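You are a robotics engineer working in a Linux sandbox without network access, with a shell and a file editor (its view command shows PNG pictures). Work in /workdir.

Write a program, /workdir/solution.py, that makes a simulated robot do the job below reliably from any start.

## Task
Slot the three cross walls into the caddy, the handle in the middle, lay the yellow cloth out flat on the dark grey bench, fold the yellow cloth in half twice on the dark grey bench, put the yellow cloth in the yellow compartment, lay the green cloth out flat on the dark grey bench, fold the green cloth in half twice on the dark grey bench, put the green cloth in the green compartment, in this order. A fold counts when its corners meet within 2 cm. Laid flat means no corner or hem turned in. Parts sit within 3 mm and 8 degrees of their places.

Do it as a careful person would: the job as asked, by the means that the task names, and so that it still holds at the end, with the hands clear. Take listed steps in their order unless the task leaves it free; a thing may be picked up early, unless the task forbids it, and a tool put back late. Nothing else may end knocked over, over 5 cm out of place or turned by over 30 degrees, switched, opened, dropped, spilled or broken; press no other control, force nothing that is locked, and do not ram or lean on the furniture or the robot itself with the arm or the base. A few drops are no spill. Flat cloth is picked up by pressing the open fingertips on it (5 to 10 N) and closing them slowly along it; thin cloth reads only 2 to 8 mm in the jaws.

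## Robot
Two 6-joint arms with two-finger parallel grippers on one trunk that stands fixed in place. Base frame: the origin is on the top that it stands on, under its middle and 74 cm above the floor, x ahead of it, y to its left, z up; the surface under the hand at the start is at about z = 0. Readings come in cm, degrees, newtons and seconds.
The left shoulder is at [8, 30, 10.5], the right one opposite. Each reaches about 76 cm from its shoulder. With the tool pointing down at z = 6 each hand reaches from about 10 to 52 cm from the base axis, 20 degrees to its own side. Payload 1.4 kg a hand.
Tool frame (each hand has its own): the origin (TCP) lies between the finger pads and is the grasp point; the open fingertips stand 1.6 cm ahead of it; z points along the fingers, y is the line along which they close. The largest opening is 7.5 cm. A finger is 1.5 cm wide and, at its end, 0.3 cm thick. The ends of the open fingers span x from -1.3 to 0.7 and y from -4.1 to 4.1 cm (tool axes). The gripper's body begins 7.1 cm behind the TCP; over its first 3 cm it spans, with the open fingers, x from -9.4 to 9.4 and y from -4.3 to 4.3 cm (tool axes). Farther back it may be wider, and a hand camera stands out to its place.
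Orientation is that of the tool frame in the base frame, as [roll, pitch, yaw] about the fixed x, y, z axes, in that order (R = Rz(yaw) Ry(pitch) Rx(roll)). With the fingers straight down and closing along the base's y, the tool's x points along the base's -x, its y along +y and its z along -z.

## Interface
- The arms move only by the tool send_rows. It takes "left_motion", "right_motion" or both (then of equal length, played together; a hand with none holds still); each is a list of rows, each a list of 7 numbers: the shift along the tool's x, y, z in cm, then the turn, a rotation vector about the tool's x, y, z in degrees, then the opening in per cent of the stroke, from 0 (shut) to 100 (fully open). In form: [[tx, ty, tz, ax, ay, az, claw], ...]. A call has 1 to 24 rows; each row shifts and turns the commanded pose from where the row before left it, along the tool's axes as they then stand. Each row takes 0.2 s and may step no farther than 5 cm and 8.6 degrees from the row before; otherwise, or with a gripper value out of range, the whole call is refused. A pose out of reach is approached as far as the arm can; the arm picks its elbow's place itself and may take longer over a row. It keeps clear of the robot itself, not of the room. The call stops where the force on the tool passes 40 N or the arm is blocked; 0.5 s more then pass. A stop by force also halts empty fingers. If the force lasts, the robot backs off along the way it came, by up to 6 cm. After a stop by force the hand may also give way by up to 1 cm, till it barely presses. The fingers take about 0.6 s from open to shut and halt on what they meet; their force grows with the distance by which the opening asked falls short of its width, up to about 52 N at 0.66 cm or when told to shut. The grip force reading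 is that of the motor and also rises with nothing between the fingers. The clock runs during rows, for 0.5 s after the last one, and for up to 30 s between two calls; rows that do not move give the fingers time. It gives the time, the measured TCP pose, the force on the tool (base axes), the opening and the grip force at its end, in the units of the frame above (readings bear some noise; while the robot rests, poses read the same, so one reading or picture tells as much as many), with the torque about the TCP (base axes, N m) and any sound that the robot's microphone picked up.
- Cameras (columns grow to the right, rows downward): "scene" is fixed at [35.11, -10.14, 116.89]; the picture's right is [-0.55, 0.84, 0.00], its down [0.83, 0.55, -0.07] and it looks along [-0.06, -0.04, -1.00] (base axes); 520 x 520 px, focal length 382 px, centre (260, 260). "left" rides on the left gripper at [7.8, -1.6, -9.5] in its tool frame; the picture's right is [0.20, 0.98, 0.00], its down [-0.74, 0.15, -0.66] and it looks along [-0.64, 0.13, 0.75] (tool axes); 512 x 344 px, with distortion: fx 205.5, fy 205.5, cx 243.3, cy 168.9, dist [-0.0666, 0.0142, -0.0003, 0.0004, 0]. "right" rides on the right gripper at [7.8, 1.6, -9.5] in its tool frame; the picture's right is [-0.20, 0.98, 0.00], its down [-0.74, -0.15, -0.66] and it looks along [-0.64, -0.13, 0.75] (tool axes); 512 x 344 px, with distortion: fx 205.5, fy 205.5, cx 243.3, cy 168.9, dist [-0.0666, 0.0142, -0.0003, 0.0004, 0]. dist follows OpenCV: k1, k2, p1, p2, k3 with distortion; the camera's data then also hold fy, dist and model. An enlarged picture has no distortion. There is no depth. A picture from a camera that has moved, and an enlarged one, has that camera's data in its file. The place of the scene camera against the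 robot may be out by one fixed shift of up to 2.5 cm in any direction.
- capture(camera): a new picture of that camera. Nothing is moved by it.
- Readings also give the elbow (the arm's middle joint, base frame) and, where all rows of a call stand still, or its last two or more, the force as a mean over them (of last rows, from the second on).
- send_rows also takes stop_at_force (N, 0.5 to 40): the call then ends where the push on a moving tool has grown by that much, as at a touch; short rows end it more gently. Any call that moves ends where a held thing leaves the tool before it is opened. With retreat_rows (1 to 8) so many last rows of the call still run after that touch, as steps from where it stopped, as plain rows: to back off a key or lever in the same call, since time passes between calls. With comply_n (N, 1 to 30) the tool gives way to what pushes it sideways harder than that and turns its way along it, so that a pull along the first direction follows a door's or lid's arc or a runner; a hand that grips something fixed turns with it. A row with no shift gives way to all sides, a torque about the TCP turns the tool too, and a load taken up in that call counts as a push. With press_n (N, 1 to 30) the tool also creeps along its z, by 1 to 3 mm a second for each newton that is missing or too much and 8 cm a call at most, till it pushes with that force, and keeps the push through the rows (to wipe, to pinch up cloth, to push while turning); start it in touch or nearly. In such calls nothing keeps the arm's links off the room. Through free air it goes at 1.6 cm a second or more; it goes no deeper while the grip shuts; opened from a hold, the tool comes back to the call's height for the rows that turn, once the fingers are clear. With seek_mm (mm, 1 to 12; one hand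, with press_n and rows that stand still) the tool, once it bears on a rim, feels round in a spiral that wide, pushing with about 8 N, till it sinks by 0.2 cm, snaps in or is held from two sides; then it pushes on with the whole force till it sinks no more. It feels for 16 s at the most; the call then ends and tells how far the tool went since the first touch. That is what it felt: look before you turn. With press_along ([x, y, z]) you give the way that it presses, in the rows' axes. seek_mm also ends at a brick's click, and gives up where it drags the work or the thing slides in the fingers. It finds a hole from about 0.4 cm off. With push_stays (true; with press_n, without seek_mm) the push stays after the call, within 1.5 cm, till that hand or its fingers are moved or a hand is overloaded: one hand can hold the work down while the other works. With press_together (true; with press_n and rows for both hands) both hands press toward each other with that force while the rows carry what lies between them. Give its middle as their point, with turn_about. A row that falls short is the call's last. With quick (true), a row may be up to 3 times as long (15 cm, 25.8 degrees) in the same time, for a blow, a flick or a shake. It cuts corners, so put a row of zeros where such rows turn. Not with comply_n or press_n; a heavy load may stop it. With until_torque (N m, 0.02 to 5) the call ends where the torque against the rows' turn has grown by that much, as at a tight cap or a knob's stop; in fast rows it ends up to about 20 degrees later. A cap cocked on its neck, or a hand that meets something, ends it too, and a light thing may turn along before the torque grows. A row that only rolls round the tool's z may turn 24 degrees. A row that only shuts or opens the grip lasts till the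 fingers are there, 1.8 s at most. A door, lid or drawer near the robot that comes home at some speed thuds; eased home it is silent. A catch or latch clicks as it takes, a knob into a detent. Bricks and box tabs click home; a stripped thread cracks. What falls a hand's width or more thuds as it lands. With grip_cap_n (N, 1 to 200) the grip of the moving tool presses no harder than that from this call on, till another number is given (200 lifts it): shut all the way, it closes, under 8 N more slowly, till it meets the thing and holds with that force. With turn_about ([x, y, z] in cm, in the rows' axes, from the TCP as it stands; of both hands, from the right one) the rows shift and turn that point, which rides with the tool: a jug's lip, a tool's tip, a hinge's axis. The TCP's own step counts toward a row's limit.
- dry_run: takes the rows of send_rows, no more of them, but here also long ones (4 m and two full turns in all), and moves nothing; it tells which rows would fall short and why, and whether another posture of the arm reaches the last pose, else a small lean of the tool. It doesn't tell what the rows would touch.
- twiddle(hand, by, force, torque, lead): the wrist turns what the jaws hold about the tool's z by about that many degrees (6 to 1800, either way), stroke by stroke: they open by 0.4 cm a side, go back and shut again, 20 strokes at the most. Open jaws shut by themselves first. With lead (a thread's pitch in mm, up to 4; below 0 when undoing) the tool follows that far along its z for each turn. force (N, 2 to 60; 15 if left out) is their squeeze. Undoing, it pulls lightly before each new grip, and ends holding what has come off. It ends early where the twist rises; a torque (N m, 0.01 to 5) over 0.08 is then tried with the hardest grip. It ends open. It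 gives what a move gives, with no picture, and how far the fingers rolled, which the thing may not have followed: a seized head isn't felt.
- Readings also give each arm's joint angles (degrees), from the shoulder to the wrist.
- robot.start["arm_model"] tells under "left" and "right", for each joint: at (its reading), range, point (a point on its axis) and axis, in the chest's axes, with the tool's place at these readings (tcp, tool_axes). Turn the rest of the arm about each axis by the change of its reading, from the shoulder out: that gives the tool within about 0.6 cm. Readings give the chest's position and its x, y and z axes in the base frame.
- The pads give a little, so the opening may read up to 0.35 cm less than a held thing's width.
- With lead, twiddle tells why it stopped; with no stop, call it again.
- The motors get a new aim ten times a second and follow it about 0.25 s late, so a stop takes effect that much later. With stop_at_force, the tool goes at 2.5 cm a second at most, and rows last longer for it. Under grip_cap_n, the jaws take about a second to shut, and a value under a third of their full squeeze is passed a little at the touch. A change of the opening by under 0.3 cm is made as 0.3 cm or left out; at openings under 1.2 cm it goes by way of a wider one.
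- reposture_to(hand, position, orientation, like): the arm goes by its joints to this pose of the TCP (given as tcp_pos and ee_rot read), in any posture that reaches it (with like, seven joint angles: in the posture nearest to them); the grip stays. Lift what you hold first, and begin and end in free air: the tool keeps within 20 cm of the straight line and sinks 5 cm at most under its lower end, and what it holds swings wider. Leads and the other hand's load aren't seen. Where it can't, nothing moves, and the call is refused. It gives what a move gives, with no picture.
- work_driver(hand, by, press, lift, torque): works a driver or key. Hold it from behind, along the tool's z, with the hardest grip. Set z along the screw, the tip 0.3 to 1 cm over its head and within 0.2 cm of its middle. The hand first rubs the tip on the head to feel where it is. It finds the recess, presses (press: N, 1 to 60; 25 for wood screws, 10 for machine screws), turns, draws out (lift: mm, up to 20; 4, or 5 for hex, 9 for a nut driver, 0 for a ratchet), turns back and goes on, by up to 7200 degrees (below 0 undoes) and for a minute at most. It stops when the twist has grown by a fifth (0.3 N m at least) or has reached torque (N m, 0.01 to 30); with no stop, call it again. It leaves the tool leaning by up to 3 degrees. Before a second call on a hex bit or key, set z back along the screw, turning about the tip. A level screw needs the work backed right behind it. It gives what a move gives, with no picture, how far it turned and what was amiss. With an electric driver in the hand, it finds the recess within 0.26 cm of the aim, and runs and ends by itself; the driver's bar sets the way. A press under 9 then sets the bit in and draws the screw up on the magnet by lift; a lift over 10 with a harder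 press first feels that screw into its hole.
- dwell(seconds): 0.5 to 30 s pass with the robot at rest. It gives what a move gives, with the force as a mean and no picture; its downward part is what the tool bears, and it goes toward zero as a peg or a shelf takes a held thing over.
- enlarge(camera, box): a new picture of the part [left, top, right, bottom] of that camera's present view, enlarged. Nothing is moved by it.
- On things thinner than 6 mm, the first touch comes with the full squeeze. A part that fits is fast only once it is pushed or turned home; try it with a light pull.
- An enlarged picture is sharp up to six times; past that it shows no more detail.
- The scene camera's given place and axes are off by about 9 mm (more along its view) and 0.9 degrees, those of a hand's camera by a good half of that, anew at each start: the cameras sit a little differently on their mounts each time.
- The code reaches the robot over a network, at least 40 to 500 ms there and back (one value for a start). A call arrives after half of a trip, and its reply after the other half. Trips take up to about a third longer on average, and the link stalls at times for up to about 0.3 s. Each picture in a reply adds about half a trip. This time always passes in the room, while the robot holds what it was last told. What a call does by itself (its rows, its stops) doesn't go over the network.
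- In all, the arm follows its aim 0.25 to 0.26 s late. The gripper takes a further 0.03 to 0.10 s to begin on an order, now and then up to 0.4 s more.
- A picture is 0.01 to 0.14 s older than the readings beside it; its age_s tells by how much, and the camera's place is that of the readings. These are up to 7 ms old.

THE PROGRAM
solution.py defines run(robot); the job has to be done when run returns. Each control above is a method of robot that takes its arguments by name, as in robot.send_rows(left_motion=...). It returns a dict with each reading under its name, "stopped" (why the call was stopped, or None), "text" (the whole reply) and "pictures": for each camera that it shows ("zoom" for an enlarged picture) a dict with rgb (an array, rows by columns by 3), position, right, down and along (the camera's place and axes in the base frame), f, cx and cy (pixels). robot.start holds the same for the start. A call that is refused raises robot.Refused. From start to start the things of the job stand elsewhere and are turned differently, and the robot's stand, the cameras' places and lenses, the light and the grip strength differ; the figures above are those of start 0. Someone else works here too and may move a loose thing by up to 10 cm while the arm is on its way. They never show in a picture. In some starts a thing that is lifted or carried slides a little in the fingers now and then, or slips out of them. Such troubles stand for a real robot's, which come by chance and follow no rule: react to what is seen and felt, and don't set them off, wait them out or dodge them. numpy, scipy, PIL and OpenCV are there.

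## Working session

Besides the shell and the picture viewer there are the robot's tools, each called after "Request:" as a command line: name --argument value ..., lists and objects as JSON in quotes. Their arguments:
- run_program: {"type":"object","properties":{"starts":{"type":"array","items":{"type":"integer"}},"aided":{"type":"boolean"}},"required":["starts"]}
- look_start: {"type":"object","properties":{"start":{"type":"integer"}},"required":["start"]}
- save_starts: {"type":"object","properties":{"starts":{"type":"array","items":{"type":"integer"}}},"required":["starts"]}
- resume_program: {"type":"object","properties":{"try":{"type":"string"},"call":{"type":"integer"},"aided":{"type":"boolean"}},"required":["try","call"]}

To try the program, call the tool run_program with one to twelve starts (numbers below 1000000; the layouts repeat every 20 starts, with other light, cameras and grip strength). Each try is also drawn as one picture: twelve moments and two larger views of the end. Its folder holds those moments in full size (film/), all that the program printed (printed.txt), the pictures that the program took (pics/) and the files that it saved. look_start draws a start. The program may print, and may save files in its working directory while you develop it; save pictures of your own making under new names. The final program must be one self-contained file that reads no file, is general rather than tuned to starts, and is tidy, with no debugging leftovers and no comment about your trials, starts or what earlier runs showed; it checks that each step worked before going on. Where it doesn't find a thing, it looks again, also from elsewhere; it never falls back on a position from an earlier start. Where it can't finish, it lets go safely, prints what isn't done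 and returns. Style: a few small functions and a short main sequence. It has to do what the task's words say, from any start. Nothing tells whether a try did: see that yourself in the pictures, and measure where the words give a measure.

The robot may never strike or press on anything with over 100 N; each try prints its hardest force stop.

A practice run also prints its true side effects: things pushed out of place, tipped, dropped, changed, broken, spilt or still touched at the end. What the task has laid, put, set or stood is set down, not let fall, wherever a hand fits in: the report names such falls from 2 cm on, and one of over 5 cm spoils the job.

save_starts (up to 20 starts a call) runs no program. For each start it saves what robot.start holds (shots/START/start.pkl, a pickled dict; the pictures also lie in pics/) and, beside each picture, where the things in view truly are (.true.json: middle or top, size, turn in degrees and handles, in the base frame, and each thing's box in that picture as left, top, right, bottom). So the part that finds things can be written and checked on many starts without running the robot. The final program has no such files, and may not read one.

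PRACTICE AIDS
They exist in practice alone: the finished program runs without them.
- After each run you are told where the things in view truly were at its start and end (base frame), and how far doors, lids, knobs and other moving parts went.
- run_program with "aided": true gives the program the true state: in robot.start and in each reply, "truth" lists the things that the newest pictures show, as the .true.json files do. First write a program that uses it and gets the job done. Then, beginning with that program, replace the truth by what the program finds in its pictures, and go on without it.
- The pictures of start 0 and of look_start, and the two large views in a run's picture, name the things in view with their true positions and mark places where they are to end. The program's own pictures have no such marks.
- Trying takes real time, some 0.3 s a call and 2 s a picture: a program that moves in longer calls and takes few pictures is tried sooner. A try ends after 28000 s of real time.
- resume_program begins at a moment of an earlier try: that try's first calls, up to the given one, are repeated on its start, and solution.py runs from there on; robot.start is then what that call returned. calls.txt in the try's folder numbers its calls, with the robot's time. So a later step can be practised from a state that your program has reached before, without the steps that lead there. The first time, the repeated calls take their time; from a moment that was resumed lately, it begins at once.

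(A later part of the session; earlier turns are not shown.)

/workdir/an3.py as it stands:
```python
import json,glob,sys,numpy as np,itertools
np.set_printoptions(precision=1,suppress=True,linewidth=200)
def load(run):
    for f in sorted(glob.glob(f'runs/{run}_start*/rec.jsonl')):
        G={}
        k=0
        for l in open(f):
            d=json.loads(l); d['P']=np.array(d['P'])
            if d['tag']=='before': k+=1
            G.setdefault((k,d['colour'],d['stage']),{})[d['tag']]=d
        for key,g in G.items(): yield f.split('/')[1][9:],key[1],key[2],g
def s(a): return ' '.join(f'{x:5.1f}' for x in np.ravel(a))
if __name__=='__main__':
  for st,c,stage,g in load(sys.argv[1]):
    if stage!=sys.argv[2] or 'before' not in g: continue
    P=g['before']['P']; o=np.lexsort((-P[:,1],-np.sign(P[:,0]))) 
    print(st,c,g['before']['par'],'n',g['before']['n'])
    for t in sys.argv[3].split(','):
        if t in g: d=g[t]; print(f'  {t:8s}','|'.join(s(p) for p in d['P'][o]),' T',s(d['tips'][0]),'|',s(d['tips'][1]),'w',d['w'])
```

Request:
run_program --starts '[32,33,52,53,40,41,44,45,46,47,48,49]' --aided true

```text
start 32: the program ran to its end; ended at 1613 s after 1080 calls; force stops 0; side effects: green cloth is still touched; picture: runs/062_start32/film.png
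truly, at the start (base frame, cm): end wall middle [31.0, -28.2, 2.3], turned -157.0 degrees; handle wall middle [29.8, -25.2, 3.6], turned -157.0 degrees; end wall middle [28.6, -22.3, 2.3], turned -157.0 degrees; yellow cloth middle [34.8, -60.8, 0.1], its own corners [[50.5, -73.8, 0.1], [48.0, -45.9, 0.1], [19.7, -48.5, 0.1], [22.5, -75.9, 0.3]], 100% lying open; dark grey bench top [13.5, -29.0, 0.0], turned 90.0 degrees; yellow compartment top [35.4, 5.5, 0.5], turned 90.0 degrees; green cloth middle [12.9, -63.9, 1.2], its own corners [[7.0, -74.7, 0.2], [21.0, -71.8, 0.1], [21.6, -55.2, 0.1], [2.6, -53.2, 0.1]], 43% lying open; green compartment top [16.6, 5.5, 0.5], turned 90.0 degrees; wall rest middle [29.8, -25.2, 0.8], turned 113.0 degrees; cloth caddy middle [26.0, 5.5, 2.0], turned 90.0 degrees
truly, at the end (base frame, cm): end wall middle [44.3, 6.1, 2.3], turned -90.0 degrees; handle wall middle [25.5, 6.0, 3.6], turned -90.0 degrees; end wall middle [6.7, 5.8, 2.3], turned -90.0 degrees; yellow cloth middle [35.7, 4.0, 1.1], its own corners [[42.7, -3.1, 2.3], [41.8, -2.9, 2.0], [43.2, 1.3, 1.2], [42.3, -2.4, 0.6]], 29% lying open; dark grey bench top [13.5, -29.0, 0.0], turned 90.0 degrees; yellow compartment top [34.9, 6.0, 0.5], turned 90.0 degrees; green cloth middle [31.7, -23.8, 0.5], its own corners [[26.3, -39.5, 0.3], [38.3, -35.4, 1.6], [36.4, -9.0, 0.0], [27.1, -14.5, 1.8]], 60% lying open; green compartment top [16.1, 5.9, 0.5], turned 90.0 degrees; cloth caddy middle [25.5, 6.0, 2.0], turned 90.0 degrees

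start 33: the program ran to its end; ended at 1666 s after 934 calls; force stops 0; side effects: none; picture: runs/062_start33/film.png
truly, at the start (base frame, cm): end wall middle [30.5, -18.9, 2.3], turned -151.0 degrees; handle wall middle [29.0, -16.1, 3.6], turned -151.0 degrees; end wall middle [27.4, -13.2, 2.3], turned -151.0 degrees; yellow cloth middle [39.6, -58.9, 0.1], its own corners [[54.4, -73.1, 0.1], [53.8, -45.0, 0.1], [25.4, -45.5, 0.1], [26.1, -72.8, 0.3]], 100% lying open; dark grey bench top [18.5, -29.0, 0.0], turned 90.0 degrees; yellow compartment top [40.4, 5.5, 0.5], turned 90.0 degrees; green cloth middle [17.9, -63.9, 1.2], its own corners [[12.0, -74.7, 0.2], [26.0, -71.8, 0.1], [26.5, -55.1, 0.1], [7.6, -53.2, 0.1]], 43% lying open; green compartment top [21.6, 5.5, 0.5], turned 90.0 degrees; wall rest middle [29.0, -16.1, 0.8], turned 119.0 degrees; cloth caddy middle [31.0, 5.5, 2.0], turned 90.0 degrees
truly, at the end (base frame, cm): end wall middle [49.9, 5.9, 2.3], turned -89.0 degrees; handle wall middle [31.1, 5.9, 3.6], turned -89.0 degrees; end wall middle [12.3, 5.6, 2.3], turned -89.0 degrees; yellow cloth middle [41.1, 6.5, 0.8], its own corners [[48.7, 0.3, 0.7], [48.4, 0.5, 0.9], [48.0, 0.8, 1.3], [47.9, 0.6, 0.6]], 27% lying open; dark grey bench top [18.5, -29.0, 0.0], turned 90.0 degrees; yellow compartment top [40.5, 5.9, 0.5], turned 91.0 degrees; green cloth middle [33.8, -10.8, 0.9], its own corners [[38.9, -7.9, 0.2], [44.9, -8.6, 0.1], [34.7, -20.7, 0.2], [38.6, -16.6, 0.2]], 29% lying open; green compartment top [21.7, 5.7, 0.5], turned 91.0 degrees; cloth caddy middle [31.1, 5.8, 2.0], turned 91.0 degrees; wipes carton middle [-8.0, 24.0, 5.5], turned 86.0 degrees; wall rest middle [29.2, -15.4,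 1.0], turned 119.0 degrees

start 52: the program ran to its end; ended at 1324 s after 709 calls; force stops 0; side effects: green cloth is still touched; picture: runs/062_start52/film.png
truly, at the start (base frame, cm): end wall middle [31.0, -28.2, 2.3], turned -157.0 degrees; handle wall middle [29.8, -25.2, 3.6], turned -157.0 degrees; end wall middle [28.6, -22.3, 2.3], turned -157.0 degrees; yellow cloth middle [34.8, -60.8, 0.1], its own corners [[50.5, -73.8, 0.1], [48.0, -45.9, 0.1], [19.7, -48.5, 0.1], [22.5, -75.9, 0.3]], 100% lying open; dark grey bench top [13.5, -29.0, 0.0], turned 90.0 degrees; yellow compartment top [35.4, 5.5, 0.5], turned 90.0 degrees; green cloth middle [12.9, -63.9, 1.2], its own corners [[7.0, -74.7, 0.2], [21.0, -71.8, 0.1], [21.6, -55.2, 0.1], [2.6, -53.2, 0.1]], 43% lying open; green compartment top [16.6, 5.5, 0.5], turned 90.0 degrees; wall rest middle [29.8, -25.2, 0.8], turned 113.0 degrees; cloth caddy middle [26.0, 5.5, 2.0], turned 90.0 degrees
truly, at the end (base frame, cm): end wall middle [44.7, 5.4, 2.3], turned -90.0 degrees; handle wall middle [26.0, 5.6, 3.6], turned -90.0 degrees; end wall middle [7.2, 5.4, 2.3], turned -90.0 degrees; yellow cloth middle [36.7, 5.3, 0.8], its own corners [[43.8, -1.8, 0.7], [43.5, -1.5, 1.1], [44.2, 1.1, 1.4], [43.2, -1.2, 0.6]], 28% lying open; dark grey bench top [13.5, -29.0, 0.0], turned 90.0 degrees; yellow compartment top [35.4, 5.5, 0.5], turned 90.0 degrees; green cloth middle [31.9, -23.4, 0.4], its own corners [[27.6, -38.4, 0.1], [37.9, -35.1, 1.2], [38.4, -9.9, 0.0], [26.2, -13.0, 0.1]], 61% lying open; green compartment top [16.6, 5.5, 0.5], turned 90.0 degrees; cloth caddy middle [26.0, 5.5, 2.0], turned 90.0 degrees

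start 53: the program ran to its end; ended at 1408 s after 898 calls; force stops 0; side effects: green cloth is still touched; picture: runs/062_start53/film.png
truly, at the start (base frame, cm): end wall middle [30.5, -18.9, 2.3], turned -151.0 degrees; handle wall middle [29.0, -16.1, 3.6], turned -151.0 degrees; end wall middle [27.4, -13.2, 2.3], turned -151.0 degrees; yellow cloth middle [39.6, -58.9, 0.1], its own corners [[54.4, -73.1, 0.1], [53.8, -45.0, 0.1], [25.4, -45.5, 0.1], [26.1, -72.8, 0.3]], 100% lying open; dark grey bench top [18.5, -29.0, 0.0], turned 90.0 degrees; yellow compartment top [40.4, 5.5, 0.5], turned 90.0 degrees; green cloth middle [17.9, -63.9, 1.2], its own corners [[12.0, -74.7, 0.2], [26.0, -71.8, 0.1], [26.5, -55.1, 0.1], [7.6, -53.2, 0.1]], 43% lying open; green compartment top [21.6, 5.5, 0.5], turned 90.0 degrees; wall rest middle [29.0, -16.1, 0.8], turned 119.0 degrees; cloth caddy middle [31.0, 5.5, 2.0], turned 90.0 degrees
truly, at the end (base frame, cm): end wall middle [49.8, 4.7, 2.3], turned -91.0 degrees; handle wall middle [31.0, 5.0, 3.6], turned -91.0 degrees; end wall middle [12.2, 5.1, 2.3], turned -91.0 degrees; yellow cloth middle [41.5, 5.3, 0.9], its own corners [[48.4, -2.2, 0.6], [47.9, -1.8, 1.4], [49.4, 2.4, 1.9], [47.8, -1.3, 0.6]], 29% lying open; dark grey bench top [18.5, -29.0, 0.0], turned 90.0 degrees; yellow compartment top [40.4, 4.8, 0.5], turned 89.0 degrees; green cloth middle [30.6, -24.4, 0.4], its own corners [[25.8, -39.5, 0.1], [37.0, -36.9, 0.1], [37.4, -10.6, 1.1], [23.8, -12.9, 0.2]], 64% lying open; green compartment top [21.6, 5.1, 0.5], turned 89.0 degrees; cloth caddy middle [31.0, 4.9, 2.0], turned 89.0 degrees

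start 40: the program ran to its end; ended at 1558 s after 965 calls; force stops 0; side effects: none; picture: runs/062_start40/film.png
truly, at the start (base frame, cm): end wall middle [27.3, -18.4, 2.3], turned 165.0 degrees; handle wall middle [28.1, -15.3, 3.6], turned 165.0 degrees; end wall middle [28.9, -12.2, 2.3], turned 165.0 degrees; yellow cloth middle [43.2, -65.6, 0.0], its own corners [[59.5, -76.8, -2.7], [54.6, -49.3, 0.1], [26.7, -54.8, 0.1], [32.8, -82.3, 0.3]], 100% lying open; dark grey bench top [18.5, -29.0, 0.0], turned 90.0 degrees; yellow compartment top [40.4, 5.5, 0.5], turned 90.0 degrees; green cloth middle [15.8, -65.2, 0.1], its own corners [[25.3, -83.5, 0.1], [33.9, -56.8, 0.1], [7.1, -47.6, 0.1], [-1.6, -74.4, 0.1]], 100% lying open; green compartment top [21.6, 5.5, 0.5], turned 90.0 degrees; wall rest middle [28.1, -15.3, 0.8], turned 75.0 degrees; cloth caddy middle [31.0, 5.5, 2.0], turned 90.0 degrees
truly, at the end (base frame, cm): end wall middle [49.7, 5.4, 2.3], turned -90.0 degrees; handle wall middle [30.9, 5.4, 3.6], turned -90.0 degrees; end wall middle [12.1, 5.6, 2.3], turned -90.0 degrees; yellow cloth middle [42.4, 5.7, 1.0], its own corners [[49.4, -0.3, 2.8], [49.4, 0.0, 2.8], [49.5, 4.3, 4.1], [49.4, 0.2, 1.1]], 27% lying open; dark grey bench top [18.5, -29.0, 0.0], turned 90.0 degrees; yellow compartment top [40.3, 5.5, 0.5], turned 90.0 degrees; green cloth middle [32.3, -25.4, 0.2], its own corners [[17.0, -38.2, 0.5], [41.7, -38.4, 2.0], [47.5, -13.4, 0.1], [22.4, -13.1, 2.4]], 98% lying open; green compartment top [21.5, 5.5, 0.5], turned 90.0 degrees; cloth caddy middle [30.9, 5.5, 2.0], turned 90.0 degrees; wipes carton middle [-8.0, 24.0, 5.5], turned 86.0 degrees; wall rest middle [28.4, -16.0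, 0.8], turned 75.0 degrees

start 41: the program ran to its end; ended at 747 s after 438 calls; force stops 0; side effects: none; picture: runs/062_start41/film.png
truly, at the start (base frame, cm): end wall middle [19.2, -18.5, 2.3], turned 155.0 degrees; handle wall middle [20.5, -15.6, 3.6], turned 155.0 degrees; end wall middle [21.9, -12.7, 2.3], turned 155.0 degrees; yellow cloth middle [38.9, -61.6, 0.0], its own corners [[54.2, -75.4, 0.1], [52.8, -47.3, 0.1], [24.5, -48.3, 0.1], [25.8, -76.4, 0.1]], 100% lying open; yellow compartment top [40.4, 5.5, 0.5], turned 90.0 degrees; green cloth middle [13.1, -65.6, 0.1], its own corners [[29.8, -77.7, 0.1], [25.4, -49.9, 0.2], [-2.7, -53.9, 0.1], [1.7, -81.7, 0.1]], 100% lying open; green compartment top [21.6, 5.5, 0.5], turned 90.0 degrees; wall rest middle [20.5, -15.6, 0.8], turned 65.0 degrees; cloth caddy middle [31.0, 5.5, 2.0], turned 90.0 degrees
truly, at the end (base frame, cm): end wall middle [49.7, 5.7, 2.3], turned -90.0 degrees; handle wall middle [30.9, 5.5, 3.6], turned -90.0 degrees; end wall middle [12.1, 5.5, 2.3], turned -90.0 degrees; yellow cloth middle [39.2, 6.5, 0.9], its own corners [[45.4, -1.3, 0.7], [45.0, -1.2, 1.1], [45.3, 0.1, 0.9], [44.6, -0.5, 0.6]], 27% lying open; dark grey bench top [18.5, -29.0, 0.0], turned 90.0 degrees; yellow compartment top [40.3, 5.7, 0.5], turned 90.0 degrees; green cloth middle [21.4, 6.1, 0.9], its own corners [[27.9, -1.1, 0.7], [28.1, -0.6, 1.1], [30.5, 3.0, 1.0], [26.9, -0.6, 0.6]], 30% lying open; green compartment top [21.5, 5.6, 0.5], turned 90.0 degrees; cloth caddy middle [30.9, 5.6, 2.0], turned 90.0 degrees; wall rest middle [20.4, -16.3, 0.8], turned 65.0 degrees; wipes carton middle [-8.0, 24.0, 5.5], turned 86.0 degrees

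start 44: the program ran to its end; ended at 1205 s after 669 calls; force stops 0; side effects: yellow cloth on the floor; picture: runs/062_start44/film.png
truly, at the start (base frame, cm): end wall middle [25.0, -26.5, 2.3], turned -143.0 degrees; handle wall middle [23.1, -24.0, 3.6], turned -143.0 degrees; end wall middle [21.2, -21.4, 2.3], turned -143.0 degrees; yellow cloth middle [36.0, -59.9, 0.1], its own corners [[51.4, -73.6, 0.1], [49.8, -45.5, 0.1], [21.4, -46.7, 0.1], [23.1, -74.8, 0.3]], 100% lying open; dark grey bench top [13.5, -29.0, 0.0], turned 90.0 degrees; yellow compartment top [35.4, 5.5, 0.5], turned 90.0 degrees; green cloth middle [8.8, -65.7, 0.1], its own corners [[23.9, -79.7, 0.1], [22.9, -51.7, 0.2], [-5.5, -52.2, 0.1], [-4.4, -80.3, 0.1]], 100% lying open; green compartment top [16.6, 5.5, 0.5], turned 90.0 degrees; wall rest middle [23.1, -24.0, 0.8], turned 127.0 degrees; cloth caddy middle [26.0, 5.5, 2.0], turned 90.0 degrees
truly, at the end (base frame, cm): end wall middle [44.8, 5.5, 2.3], turned -90.0 degrees; handle wall middle [26.0, 5.6, 3.6], turned -90.0 degrees; end wall middle [7.2, 5.5, 2.3], turned -90.0 degrees; dark grey bench top [13.5, -29.0, 0.0], turned 90.0 degrees; yellow compartment top [35.4, 5.5, 0.5], turned 90.0 degrees; green cloth middle [20.3, -20.1, 0.4], its own corners [[26.5, -30.2, 0.1], [23.8, -28.7, 2.1], [27.2, -4.8, 0.2], [24.5, -30.4, 0.1]], 38% lying open; green compartment top [16.6, 5.5, 0.5], turned 90.0 degrees; cloth caddy middle [26.0, 5.5, 2.0], turned 90.0 degrees; wipes carton middle [-13.0, 24.0, 5.5], turned 86.0 degrees

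start 45: the program ran to its end; ended at 1136 s after 737 calls; force stops 0; side effects: green cloth is still touched; picture: runs/062_start45/film.png
truly, at the start (base frame, cm): end wall middle [32.7, -21.4, 2.3], turned -143.0 degrees; handle wall middle [30.7, -18.9, 3.6], turned -143.0 degrees; end wall middle [28.8, -16.3, 2.3], turned -143.0 degrees; yellow cloth middle [34.2, -58.8, 0.0], its own corners [[49.8, -72.3, 0.1], [47.8, -44.3, 0.1], [19.5, -45.8, 0.1], [21.5, -73.8, 0.1]], 100% lying open; dark grey bench top [13.5, -29.0, 0.0], turned 90.0 degrees; yellow compartment top [35.4, 5.5, 0.5], turned 90.0 degrees; green cloth middle [7.6, -63.2, 0.1], its own corners [[24.2, -75.3, 0.1], [19.9, -47.5, 0.2], [-8.2, -51.5, 0.1], [-3.8, -79.3, 0.1]], 100% lying open; green compartment top [16.6, 5.5, 0.5], turned 90.0 degrees; wall rest middle [30.7, -18.9, 0.8], turned 127.0 degrees; cloth caddy middle [26.0, 5.5, 2.0], turned 90.0 degrees
truly, at the end (base frame, cm): end wall middle [43.4, 6.7, 2.3], turned -89.0 degrees; handle wall middle [24.6, 6.5, 3.6], turned -89.0 degrees; end wall middle [5.8, 6.1, 2.3], turned -89.0 degrees; yellow cloth middle [49.8, -56.9, -0.7], its own corners [[48.9, -71.6, 1.3], [51.4, -45.8, 2.9], [49.7, -42.7, 0.7], [51.6, -64.2, -12.2]], 30% lying open; dark grey bench top [13.5, -29.0, 0.0], turned 90.0 degrees; yellow compartment top [34.0, 6.6, 0.5], turned 91.0 degrees; green cloth middle [31.1, -24.3, 0.4], its own corners [[20.3, -39.7, 1.6], [24.0, -13.3, 0.8], [38.8, -9.9, 0.1], [38.9, -36.6, 0.1]], 73% lying open; green compartment top [15.2, 6.3, 0.5], turned 91.0 degrees; cloth caddy middle [24.6, 6.5, 2.0], turned 91.0 degrees

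start 46: the program ran to its end; ended at 741 s after 416 calls; force stops 0; side effects: green cloth is still touched; picture: runs/062_start46/film.png
truly, at the start (base frame, cm): end wall middle [26.0, -22.8, 2.3], turned 165.0 degrees; handle wall middle [26.8, -19.7, 3.6], turned 165.0 degrees; end wall middle [27.6, -16.6, 2.3], turned 165.0 degrees; yellow cloth middle [35.5, -66.4, 0.0], its own corners [[47.2, -83.4, 0.1], [52.4, -55.7, 0.1], [24.5, -50.1, 0.1], [19.4, -77.7, 0.1]], 100% lying open; dark grey bench top [13.5, -29.0, 0.0], turned 90.0 degrees; yellow compartment top [35.4, 5.5, 0.5], turned 90.0 degrees; green cloth middle [9.3, -65.5, 0.1], its own corners [[21.0, -82.5, 0.1], [26.2, -54.8, 0.1], [-1.6, -49.2, 0.1], [-6.8, -76.8, 0.1]], 100% lying open; green compartment top [16.6, 5.5, 0.5], turned 90.0 degrees; wall rest middle [26.8, -19.7, 0.8], turned 75.0 degrees; cloth caddy middle [26.0, 5.5, 2.0], turned 90.0 degrees
truly, at the end (base frame, cm): end wall middle [45.0, 5.3, 2.3], turned -90.0 degrees; handle wall middle [26.2, 5.4, 3.6], turned -90.0 degrees; end wall middle [7.4, 5.3, 2.3], turned -90.0 degrees; yellow cloth middle [33.8, 5.3, 1.4], its own corners [[38.2, -3.0, 0.6], [38.1, -2.7, 1.1], [38.3, -2.0, 1.0], [35.9, -2.9, 0.6]], 25% lying open; dark grey bench top [13.5, -29.0, 0.0], turned 90.0 degrees; yellow compartment top [35.6, 5.3, 0.5], turned 90.0 degrees; green cloth middle [32.9, -25.7, 0.5], its own corners [[26.3, -32.5, 0.3], [26.5, -32.7, 0.8], [28.0, -31.0, 2.1], [27.0, -31.9, 0.1]], 24% lying open; green compartment top [16.8, 5.3, 0.5], turned 90.0 degrees; cloth caddy middle [26.2, 5.3, 2.0], turned 90.0 degrees

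start 47: the program ran to its end; ended at 770 s after 468 calls; force stops 0; side effects: green cloth is still touched; picture: runs/062_start47/film.png
truly, at the start (base frame, cm): end wall middle [27.3, -17.7, 2.3], turned -145.0 degrees; handle wall middle [25.5, -15.1, 3.6], turned -145.0 degrees; end wall middle [23.7, -12.5, 2.3], turned -145.0 degrees; yellow cloth middle [35.9, -66.9, 0.1], its own corners [[48.9, -82.9, 0.1], [51.8, -54.9, 0.1], [23.7, -51.5, 0.1], [20.8, -79.5, 0.3]], 100% lying open; dark grey bench top [13.5, -29.0, 0.0], turned 90.0 degrees; yellow compartment top [35.4, 5.5, 0.5], turned 90.0 degrees; green cloth middle [10.4, -60.7, 0.1], its own corners [[24.0, -76.2, 0.1], [25.9, -48.1, 0.1], [-2.4, -45.8, 0.1], [-4.2, -73.8, 0.1]], 100% lying open; green compartment top [16.6, 5.5, 0.5], turned 90.0 degrees; wall rest middle [25.5, -15.1, 0.8], turned 125.0 degrees; cloth caddy middle [26.0, 5.5, 2.0], turned 90.0 degrees
truly, at the end (base frame, cm): end wall middle [44.8, 5.5, 2.3], turned -90.0 degrees; handle wall middle [26.0, 5.5, 3.6], turned -90.0 degrees; end wall middle [7.2, 5.6, 2.3], turned -90.0 degrees; yellow cloth middle [37.0, 4.1, 0.9], its own corners [[44.4, -3.4, 0.7], [43.6, -2.9, 1.5], [44.5, 2.0, 1.8], [43.8, -2.3, 0.6]], 30% lying open; dark grey bench top [13.5, -29.0, 0.0], turned 90.0 degrees; yellow compartment top [35.4, 5.5, 0.5], turned 90.0 degrees; green cloth middle [35.4, -23.6, 0.5], its own corners [[28.6, -30.1, 0.1], [28.2, -29.8, 1.1], [31.1, -30.7, 0.3], [28.6, -28.5, 0.1]], 24% lying open; green compartment top [16.6, 5.5, 0.5], turned 90.0 degrees; cloth caddy middle [26.0, 5.5, 2.0], turned 90.0 degrees

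start 48: the program ran to its end; ended at 712 s after 427 calls; force stops 0; side effects: yellow cloth is still touched; picture: runs/062_start48/film.png
truly, at the start (base frame, cm): end wall middle [22.8, -17.9, 2.3], turned -157.0 degrees; handle wall middle [21.5, -15.0, 3.6], turned -157.0 degrees; end wall middle [20.3, -12.0, 2.3], turned -157.0 degrees; yellow cloth middle [38.1, -58.9, 0.0], its own corners [[50.6, -75.3, 0.1], [53.5, -47.5, -2.2], [26.4, -43.1, 0.1], [22.6, -71.0, 0.1]], 100% lying open; dark grey bench top [13.5, -29.0, 0.0], turned 90.0 degrees; yellow compartment top [35.4, 5.5, 0.5], turned 90.0 degrees; green cloth middle [11.3, -68.4, 0.1], its own corners [[24.4, -84.3, 0.1], [27.2, -56.3, 0.1], [-1.0, -53.1, 0.1], [-3.7, -81.1, 0.1]], 100% lying open; green compartment top [16.6, 5.5, 0.5], turned 90.0 degrees; wall rest middle [21.5, -15.0, 0.8], turned 113.0 degrees; cloth caddy middle [26.0, 5.5, 2.0], turned 90.0 degrees
truly, at the end (base frame, cm): end wall middle [6.6, 5.6, 2.3], turned -90.0 degrees; handle wall middle [25.4, 5.8, 3.6], turned -90.0 degrees; end wall middle [44.2, 5.7, 2.3], turned -90.0 degrees; yellow cloth middle [29.7, -24.0, 0.4], its own corners [[22.0, -10.6, 4.3], [24.9, -35.6, 0.2], [39.9, -36.5, 0.5], [38.8, -11.5, 0.8]], 78% lying open; dark grey bench top [13.5, -29.0, 0.0], turned 90.0 degrees; yellow compartment top [34.8, 5.8, 0.5], turned 90.0 degrees; green cloth middle [11.3, -68.4, 0.0], its own corners [[24.4, -84.3, 0.1], [27.1, -56.3, 0.1], [-1.0, -53.1, 0.1], [-3.7, -81.1, 0.1]], 100% lying open; green compartment top [16.0, 5.7, 0.5], turned 90.0 degrees; cloth caddy middle [25.4, 5.7, 2.0], turned 90.0 degrees

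start 49: the program ran to its end; ended at 1714 s after 1009 calls; force stops 0; side effects: green cloth is still touched; picture: runs/062_start49/film.png
truly, at the start (base frame, cm): end wall middle [23.6, -17.8, 2.3], turned -176.0 degrees; handle wall middle [23.4, -14.6, 3.6], turned -176.0 degrees; end wall middle [23.2, -11.4, 2.3], turned -176.0 degrees; yellow cloth middle [38.0, -60.6, 0.0], its own corners [[48.3, -78.5, 0.1], [53.4, -51.4, -3.7], [28.5, -43.4, 0.1], [21.0, -70.5, 0.1]], 100% lying open; dark grey bench top [13.5, -29.0, 0.0], turned 90.0 degrees; yellow compartment top [35.4, 5.5, 0.5], turned 90.0 degrees; green cloth middle [13.1, -61.0, 0.1], its own corners [[27.7, -75.6, 0.1], [27.8, -47.5, 0.2], [-0.6, -46.9, 0.1], [-0.7, -75.0, 0.1]], 100% lying open; green compartment top [16.6, 5.5, 0.5], turned 90.0 degrees; wall rest middle [23.4, -14.6, 0.8], turned 94.0 degrees; cloth caddy middle [26.0, 5.5, 2.0], turned 90.0 degrees
truly, at the end (base frame, cm): end wall middle [44.8, 7.4, 2.3], turned -88.0 degrees; handle wall middle [26.0, 6.7, 3.6], turned -88.0 degrees; end wall middle [7.2, 5.8, 2.3], turned -88.0 degrees; yellow cloth middle [36.0, 7.1, 0.9], its own corners [[43.5, 0.4, 0.7], [43.4, 0.8, 1.0], [44.5, 4.6, 1.3], [42.8, 1.1, 0.6]], 29% lying open; dark grey bench top [13.5, -29.0, 0.0], turned 90.0 degrees; yellow compartment top [35.4, 7.1, 0.5], turned 92.0 degrees; green cloth middle [28.6, -22.1, 0.4], its own corners [[38.2, -33.5, 1.2], [41.7, -17.3, 1.8], [18.7, -7.8, 0.1], [17.3, -22.5, 1.2]], 65% lying open; green compartment top [16.6, 6.3, 0.5], turned 92.0 degrees; cloth caddy middle [26.0, 6.7, 2.0], turned 92.0 degrees
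```

```bash
cd /workdir; for s in 32 33 52 53 40 41 44 45 46 47 48 49; do echo "=== $s"; grep -E "^##|OK |RETRY|TROUBLE|Error|Trouble|Stopped" runs/062_start$s/log.txt | grep -v "## wall" | cut -c1-130 | sed 's/ call [0-9]* t=/ /' | tr '\n' ';' | cut -c1-900; echo; done
```

```text
=== 32
## rest 205.9;## yellow 232.3;## yellowflat 263.9;## yellowonce 307.0;OK once True;## yellowtwice 386.4;OK twice True;## yellowin 463.3;## green 463.3;RETRY lay_flat Stopped('a pose was out of reach');RETRY lay_flat Stopped('a pose was out of reach');RETRY lay_flat Stopped('a pose was out of reach');RETRY lay_flat Stopped('a pose was out of reach');RETRY lay_flat Stopped('a pose was out of reach');RETRY lay_flat Stopped('a pose was out of reach');RETRY lay_flat Stopped('a pose was out of reach');RETRY lay_flat Stopped('a pose was out of reach');RETRY lay_flat Stopped('a pose was out of reach');RETRY lay_flat Stopped('a pose was out of reach');RETRY lay_flat Stopped('a pose was out of reach');TROUBLE the green cloth could not be laid flat Traceback (most recent call last):;    raise Trouble(f'the {colour} cloth could not be laid flat');<run_path>.Trouble: the green cloth could not be laid

=== 33
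## rest 181.3;## yellow 208.9;## yellowflat 242.9;## yellowonce 288.1;OK once True;## yellowtwice 394.2;OK twice True;## yellowin 480.9;## green 480.9;RETRY lay_flat Slipped('the cloth is not in the fingers');RETRY lay_flat Slipped('the cloth is not in the fingers');RETRY lay_flat Stopped('a pose was out of reach');RETRY lay_flat Slipped('the cloth is not in the fingers');RETRY lay_flat Stopped('a pose was out of reach');RETRY lay_flat Slipped('the cloth is not in the fingers');TROUBLE the green cloth could not be laid flat Traceback (most recent call last):;    raise Trouble(f'the {colour} cloth could not be laid flat');<run_path>.Trouble: the green cloth could not be laid flat;RETRY lay_flat Slipped('the cloth is not in the fingers');RETRY lay_flat Lost('the green cloth is not where it was');RETRY lay_flat Lost('the green cloth is not where it was');RETRY lay_flat Lost('the green cloth

=== 52
## rest 175.1;## yellow 205.0;## yellowflat 240.1;## yellowonce 293.4;OK once True;## yellowtwice 404.6;OK twice True;## yellowin 489.5;## green 489.5;RETRY lay_flat Stopped('a pose was out of reach');RETRY lay_flat Stopped('a pose was out of reach');RETRY lay_flat Stopped('a pose was out of reach');RETRY lay_flat Stopped('a pose was out of reach');RETRY lay_flat Stopped('a pose was out of reach');RETRY lay_flat Stopped('a pose was out of reach');RETRY lay_flat Stopped('a pose was out of reach');RETRY lay_flat Stopped('a pose was out of reach');

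=== 53
RETRY seat_wall Lost('a part is not where it was');## rest 372.2;RETRY move_rest Slipped('stopped in row 6 (right hand): the held thing left the tool; the commanded pose is now the measured one');## yellow 436.7;## yellowflat 468.4;## yellowonce 514.8;OK once True;## yellowtwice 629.3;OK twice True;## yellowin 707.4;## green 707.4;RETRY lay_flat Slipped('the cloth is not in the fingers');RETRY lay_flat Slipped('the cloth is not in the fingers');RETRY lay_flat Slipped('the cloth is not in the fingers');RETRY lay_flat Slipped('the cloth is not in the fingers');RETRY lay_flat Stopped('a pose was out of reach');RETRY lay_flat Slipped('the cloth is not in the fingers');RETRY lay_flat Stopped('a pose was out of reach');RETRY lay_flat Stopped('a pose was out of reach');RETRY lay_flat Stopped('a pose was out of reach');

=== 40
## rest 165.5;## yellow 191.8;## yellowflat 223.3;## yellowonce 269.4;OK once True;## yellowtwice 351.1;OK twice True;RETRY put_in Slipped('the cloth is not in the fingers');RETRY put_in Slipped('the cloth is not in the fingers');RETRY put_in Slipped('the cloth is not in the fingers');## yellowin 567.1;## green 567.1;## greenflat 616.8;## greenonce 661.2;OK once True;## greentwice 758.5;OK twice False;RETRY lay_flat Stopped('a pose was out of reach');RETRY lay_flat Slipped('the cloth is not in the fingers');RETRY lay_flat Stopped('a pose was out of reach');RETRY lay_flat Stopped('a pose was out of reach');RETRY lay_flat Stopped('a pose was out of reach');RETRY lay_flat Slipped('the cloth is not in the fingers');RETRY lay_flat Slipped('the cloth is not in the fingers');RETRY lay_flat Slipped('the cloth is not in the fingers');RETRY lay_flat Slipped('the cloth is not in the fingers');TROUB

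=== 41
## rest 157.7;## yellow 181.7;## yellowflat 213.3;## yellowonce 258.0;OK once True;## yellowtwice 351.3;OK twice True;## yellowin 427.6;## green 427.6;## greenflat 476.5;## greenonce 519.5;OK once True;## greentwice 612.9;OK twice True;## greenin 714.8;

=== 44
## rest 182.1;## yellow 211.0;## yellowflat 243.8;## yellowonce 300.4;OK once True;## yellowtwice 400.3;OK twice False;RETRY lay_flat Slipped('the cloth is not in the fingers');RETRY lay_flat Lost('the yellow cloth is not where it was');RETRY lay_flat Lost('the yellow cloth is not where it was');RETRY lay_flat Lost('the yellow cloth is not where it was');RETRY lay_flat Lost('the yellow cloth is not where it was');RETRY lay_flat Lost('the yellow cloth is not where it was');RETRY lay_flat Lost('the yellow cloth is not where it was');RETRY lay_flat Lost('the yellow cloth is not where it was');RETRY lay_flat Lost('the yellow cloth is not where it was');RETRY lay_flat Lost('the yellow cloth is not where it was');RETRY lay_flat Lost('the yellow cloth is not where it was');RETRY lay_flat Lost('the yellow cloth is not where it was');RETRY lay_flat Lost('the yellow cloth is not where it was');RET

=== 45
## rest 165.4;## yellow 192.7;## yellowflat 223.6;## yellowonce 265.6;OK once False;RETRY lay_flat Slipped('the cloth is not in the fingers');RETRY lay_flat Stopped('a pose was out of reach');RETRY lay_flat Lost('the yellow cloth is not where it was');RETRY lay_flat Slipped('the cloth is not in the fingers');RETRY lay_flat Lost('the yellow cloth is not where it was');RETRY lay_flat Lost('the yellow cloth is not where it was');RETRY lay_flat Lost('the yellow cloth is not where it was');RETRY lay_flat Lost('the yellow cloth is not where it was');RETRY lay_flat Lost('the yellow cloth is not where it was');RETRY lay_flat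 Lost('the yellow cloth is not where it was');RETRY lay_flat Lost('the yellow cloth is not where it was');RETRY lay_flat Lost('the yellow cloth is not where it was');RETRY lay_flat Lost('the yellow cloth is not where it was');RETRY lay_flat Lost('the yellow cloth is not where

=== 46
## rest 207.9;## yellow 235.5;## yellowflat 267.6;## yellowonce 316.2;OK once True;## yellowtwice 431.5;OK twice True;## yellowin 514.9;## green 514.9;## greenflat 565.2;## greenonce 612.5;OK once True;TROUBLE a pose was out of reach Traceback (most recent call last):;    stage('twice',lead=pick(.5,.9),depth=pick(4.2,4.5),inset=pick(2.5,3.6),beyond=pick(1.,1.5)); p,ok=fold_twice(cell,colour,p); m;    raise (Slipped if 'left the tool' in why else Stopped)(why);<run_path>.Stopped: a pose was out of reach;

=== 47
## rest 155.7;## yellow 182.0;## yellowflat 213.9;## yellowonce 256.8;OK once True;## yellowtwice 340.1;OK twice True;RETRY put_in Slipped('the cloth is not in the fingers');RETRY put_in Slipped('the cloth is not in the fingers');## yellowin 509.0;## green 509.0;## greenflat 554.3;## greenonce 598.4;OK once True;## greentwice 714.7;OK twice False;

=== 48
## rest 168.1;## yellow 194.8;## yellowflat 227.1;## yellowonce 274.8;OK once True;## yellowtwice 361.5;OK twice False;RETRY lay_flat Stopped('a pose was out of reach');RETRY lay_flat Slipped('the cloth is not in the fingers');RETRY lay_flat Stopped('a pose was out of reach');

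=== 49
## rest 277.5;## yellow 303.4;## yellowflat 336.6;## yellowonce 386.6;OK once True;## yellowtwice 491.6;OK twice True;## yellowin 572.1;## green 572.1;## greenflat 622.6;## greenonce 666.0;OK once True;## greentwice 790.9;OK twice False;RETRY lay_flat Stopped('a pose was out of reach');RETRY lay_flat Slipped('the cloth is not in the fingers');RETRY lay_flat Slipped('the cloth is not in the fingers');RETRY lay_flat Stopped('a pose was out of reach');RETRY lay_flat Stopped('a pose was out of reach');RETRY lay_flat Stopped('a pose was out of reach');RETRY lay_flat Stopped('a pose was out of reach');RETRY lay_flat Stopped('a pose was out of reach');RETRY lay_flat Stopped('a pose was out of reach');RETRY lay_flat Slipped('the cloth is not in the fingers');RETRY lay_flat Stopped('a pose was out of reach');
```

```bash
cd /workdir && cat an8.py; python3 an8.py 062 once pinched,hung,done
```

```text
from an3 import *
run=sys.argv[1]; stage=sys.argv[2]; tags=sys.argv[3].split(','); keys=sys.argv[4].split(',') if len(sys.argv)>4 else []
for st,c,sg,g in load(run):
    if sg!=stage or 'before' not in g: continue
    par=g['before']['par']; line=f"{st:>2s}{c[0]} "+' '.join(f'{par[k]}' for k in keys if k in par)
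    for t in tags:
        if t not in g: continue
        P=g[t]['P']; line+=f" |{t[:3]}"+(f" w{g[t]['w'][0]:.2f} {g[t]['w'][1]:.2f}" if t=='pinched' else '')
        line+=''.join(f" {P[i,0]-P[j,0]:4.1f},{P[i,1]-P[j,1]:4.1f}" for i,j in ((3,0),(2,1)))
        if t in('hung',): line+=' z'+' '.join(f'{z:.1f}' for z in P[:,2])
        if t in ('done','opened','swept','ironed','down') and stage=='twice': line+=f" >{P[1,0]-P[0,0]:4.1f},{P[1,1]-P[0,1]:4.1f}"
    print(line)
32y  |pin w0.19 0.19 -23.7, 0.2 -24.1, 0.0 |hun -0.9, 0.6 -1.5,-0.5 z2.7 2.6 1.9 2.9 |don -0.5, 0.5 -0.3, 0.1
33y  |pin w0.17 0.19 -23.7, 0.4 -24.4, 0.4 |hun -0.6, 0.7 -1.0,-0.1 z2.5 1.4 1.1 3.0 |don -0.9, 0.6 -0.4, 0.0
40y  |pin w0.17 0.24 -24.1,-0.1 -24.1,-0.2 |hun -0.8, 1.5 -0.3, 0.1 z3.1 0.5 0.3 3.2 |don -0.7, 0.4 -0.1, 0.0
40g  |pin w0.17 0.20 -23.6, 0.0 -24.1, 0.1 |hun -0.1, 0.6 -1.1, 0.1 z2.7 3.6 3.1 2.8 |don -0.8, 0.4 -0.2, 0.1
41y  |pin w0.17 0.20 -24.1,-0.1 -24.1,-0.2 |hun -0.5, 0.6 -0.1, 0.0 z2.9 1.6 1.3 3.2 |don -0.7, 0.2 -0.2, 0.0
41g  |pin w0.17 0.20 -23.8,-0.1 -24.1,-0.2 |hun -0.4, 0.6 -1.4,-0.2 z2.8 1.9 1.6 3.2 |don -0.9, 0.4 -0.4,-0.1
44y  |pin w0.18 0.23 -24.1, 0.1 -24.1, 0.0 |hun -0.4, 0.9 -1.2, 0.0 z2.9 0.7 0.4 2.9 |don -0.5, 0.4 -0.1, 0.0
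44g  |pin w0.16 0.18 -24.5,-0.1 -24.1,-0.0 |hun -1.5, 0.1 -0.7,-0.1 z2.4 2.1 1.7 3.0 |don -1.9,-0.1 -0.1,-0.4
45y  |pin w0.21 0.17 -20.6, 1.3 -24.0, 1.2 |hun -4.6, 2.3 -0.4, 1.5 z6.0 1.9 1.5 4.4 |don  0.4, 1.5 -0.2, 1.2
46y  |pin w0.17 0.14 -24.5, 0.7 -24.0, 0.2 |hun -2.6, 0.7 -1.3, 0.2 z2.6 1.6 1.2 4.2 |don -2.5, 0.2 -0.3,-0.1
46g  |pin w0.17 0.19 -24.1, 0.2 -24.3, 0.1 |hun -0.6, 0.8 -1.3,-0.1 z3.3 1.6 1.2 3.3 |don -0.4, 0.6 -0.2, 0.2
47y  |pin w0.18 0.18 -23.8,-0.0 -24.1,-0.1 |hun -0.8, 0.8 -0.7,-0.3 z2.6 2.6 2.1 2.8 |don -0.7, 0.6 -0.4, 0.1
47g  |pin w0.18 0.18 -24.3,-0.1 -24.0,-0.1 |hun -0.7,-0.1 -1.7,-0.2 z2.5 2.1 1.6 3.2 |don -1.7,-0.2 -0.2,-0.4
48y  |pin w0.18 0.22 -24.0, 0.3 -24.1, 0.2 |hun -0.2, 0.9 -0.8,-0.4 z3.0 2.6 2.0 3.1 |don  0.2, 1.0 -0.3, 0.3
49y  |pin w0.24 0.19 -23.7, 1.1 -24.2, 0.9 |hun -0.6, 0.9 -0.4, 0.0 z2.6 1.2 0.7 3.1 |don -0.7, 0.7 -0.7, 0.1
49g  |pin w0.19 0.19 -24.1, 0.1 -24.1, 0.0 |hun -1.1, 0.9 -1.7,-0.3 z2.9 2.9 2.4 2.7 |don -0.4, 0.7 -0.4, 0.2
52y  |pin w0.18 0.24 -23.7,-0.1 -24.1,-0.3 |hun -0.8, 0.5 -0.2,-0.1 z2.7 1.1 0.9 3.4 |don -0.7, 0.5 -0.5, 0.0
53y  |pin w0.18 0.18 -23.8, 0.0 -24.2,-0.3 |hun -0.5, 0.9 -1.3,-0.6 z2.4 2.6 2.0 2.6 |don -0.8, 0.7 -0.8, 0.2
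```

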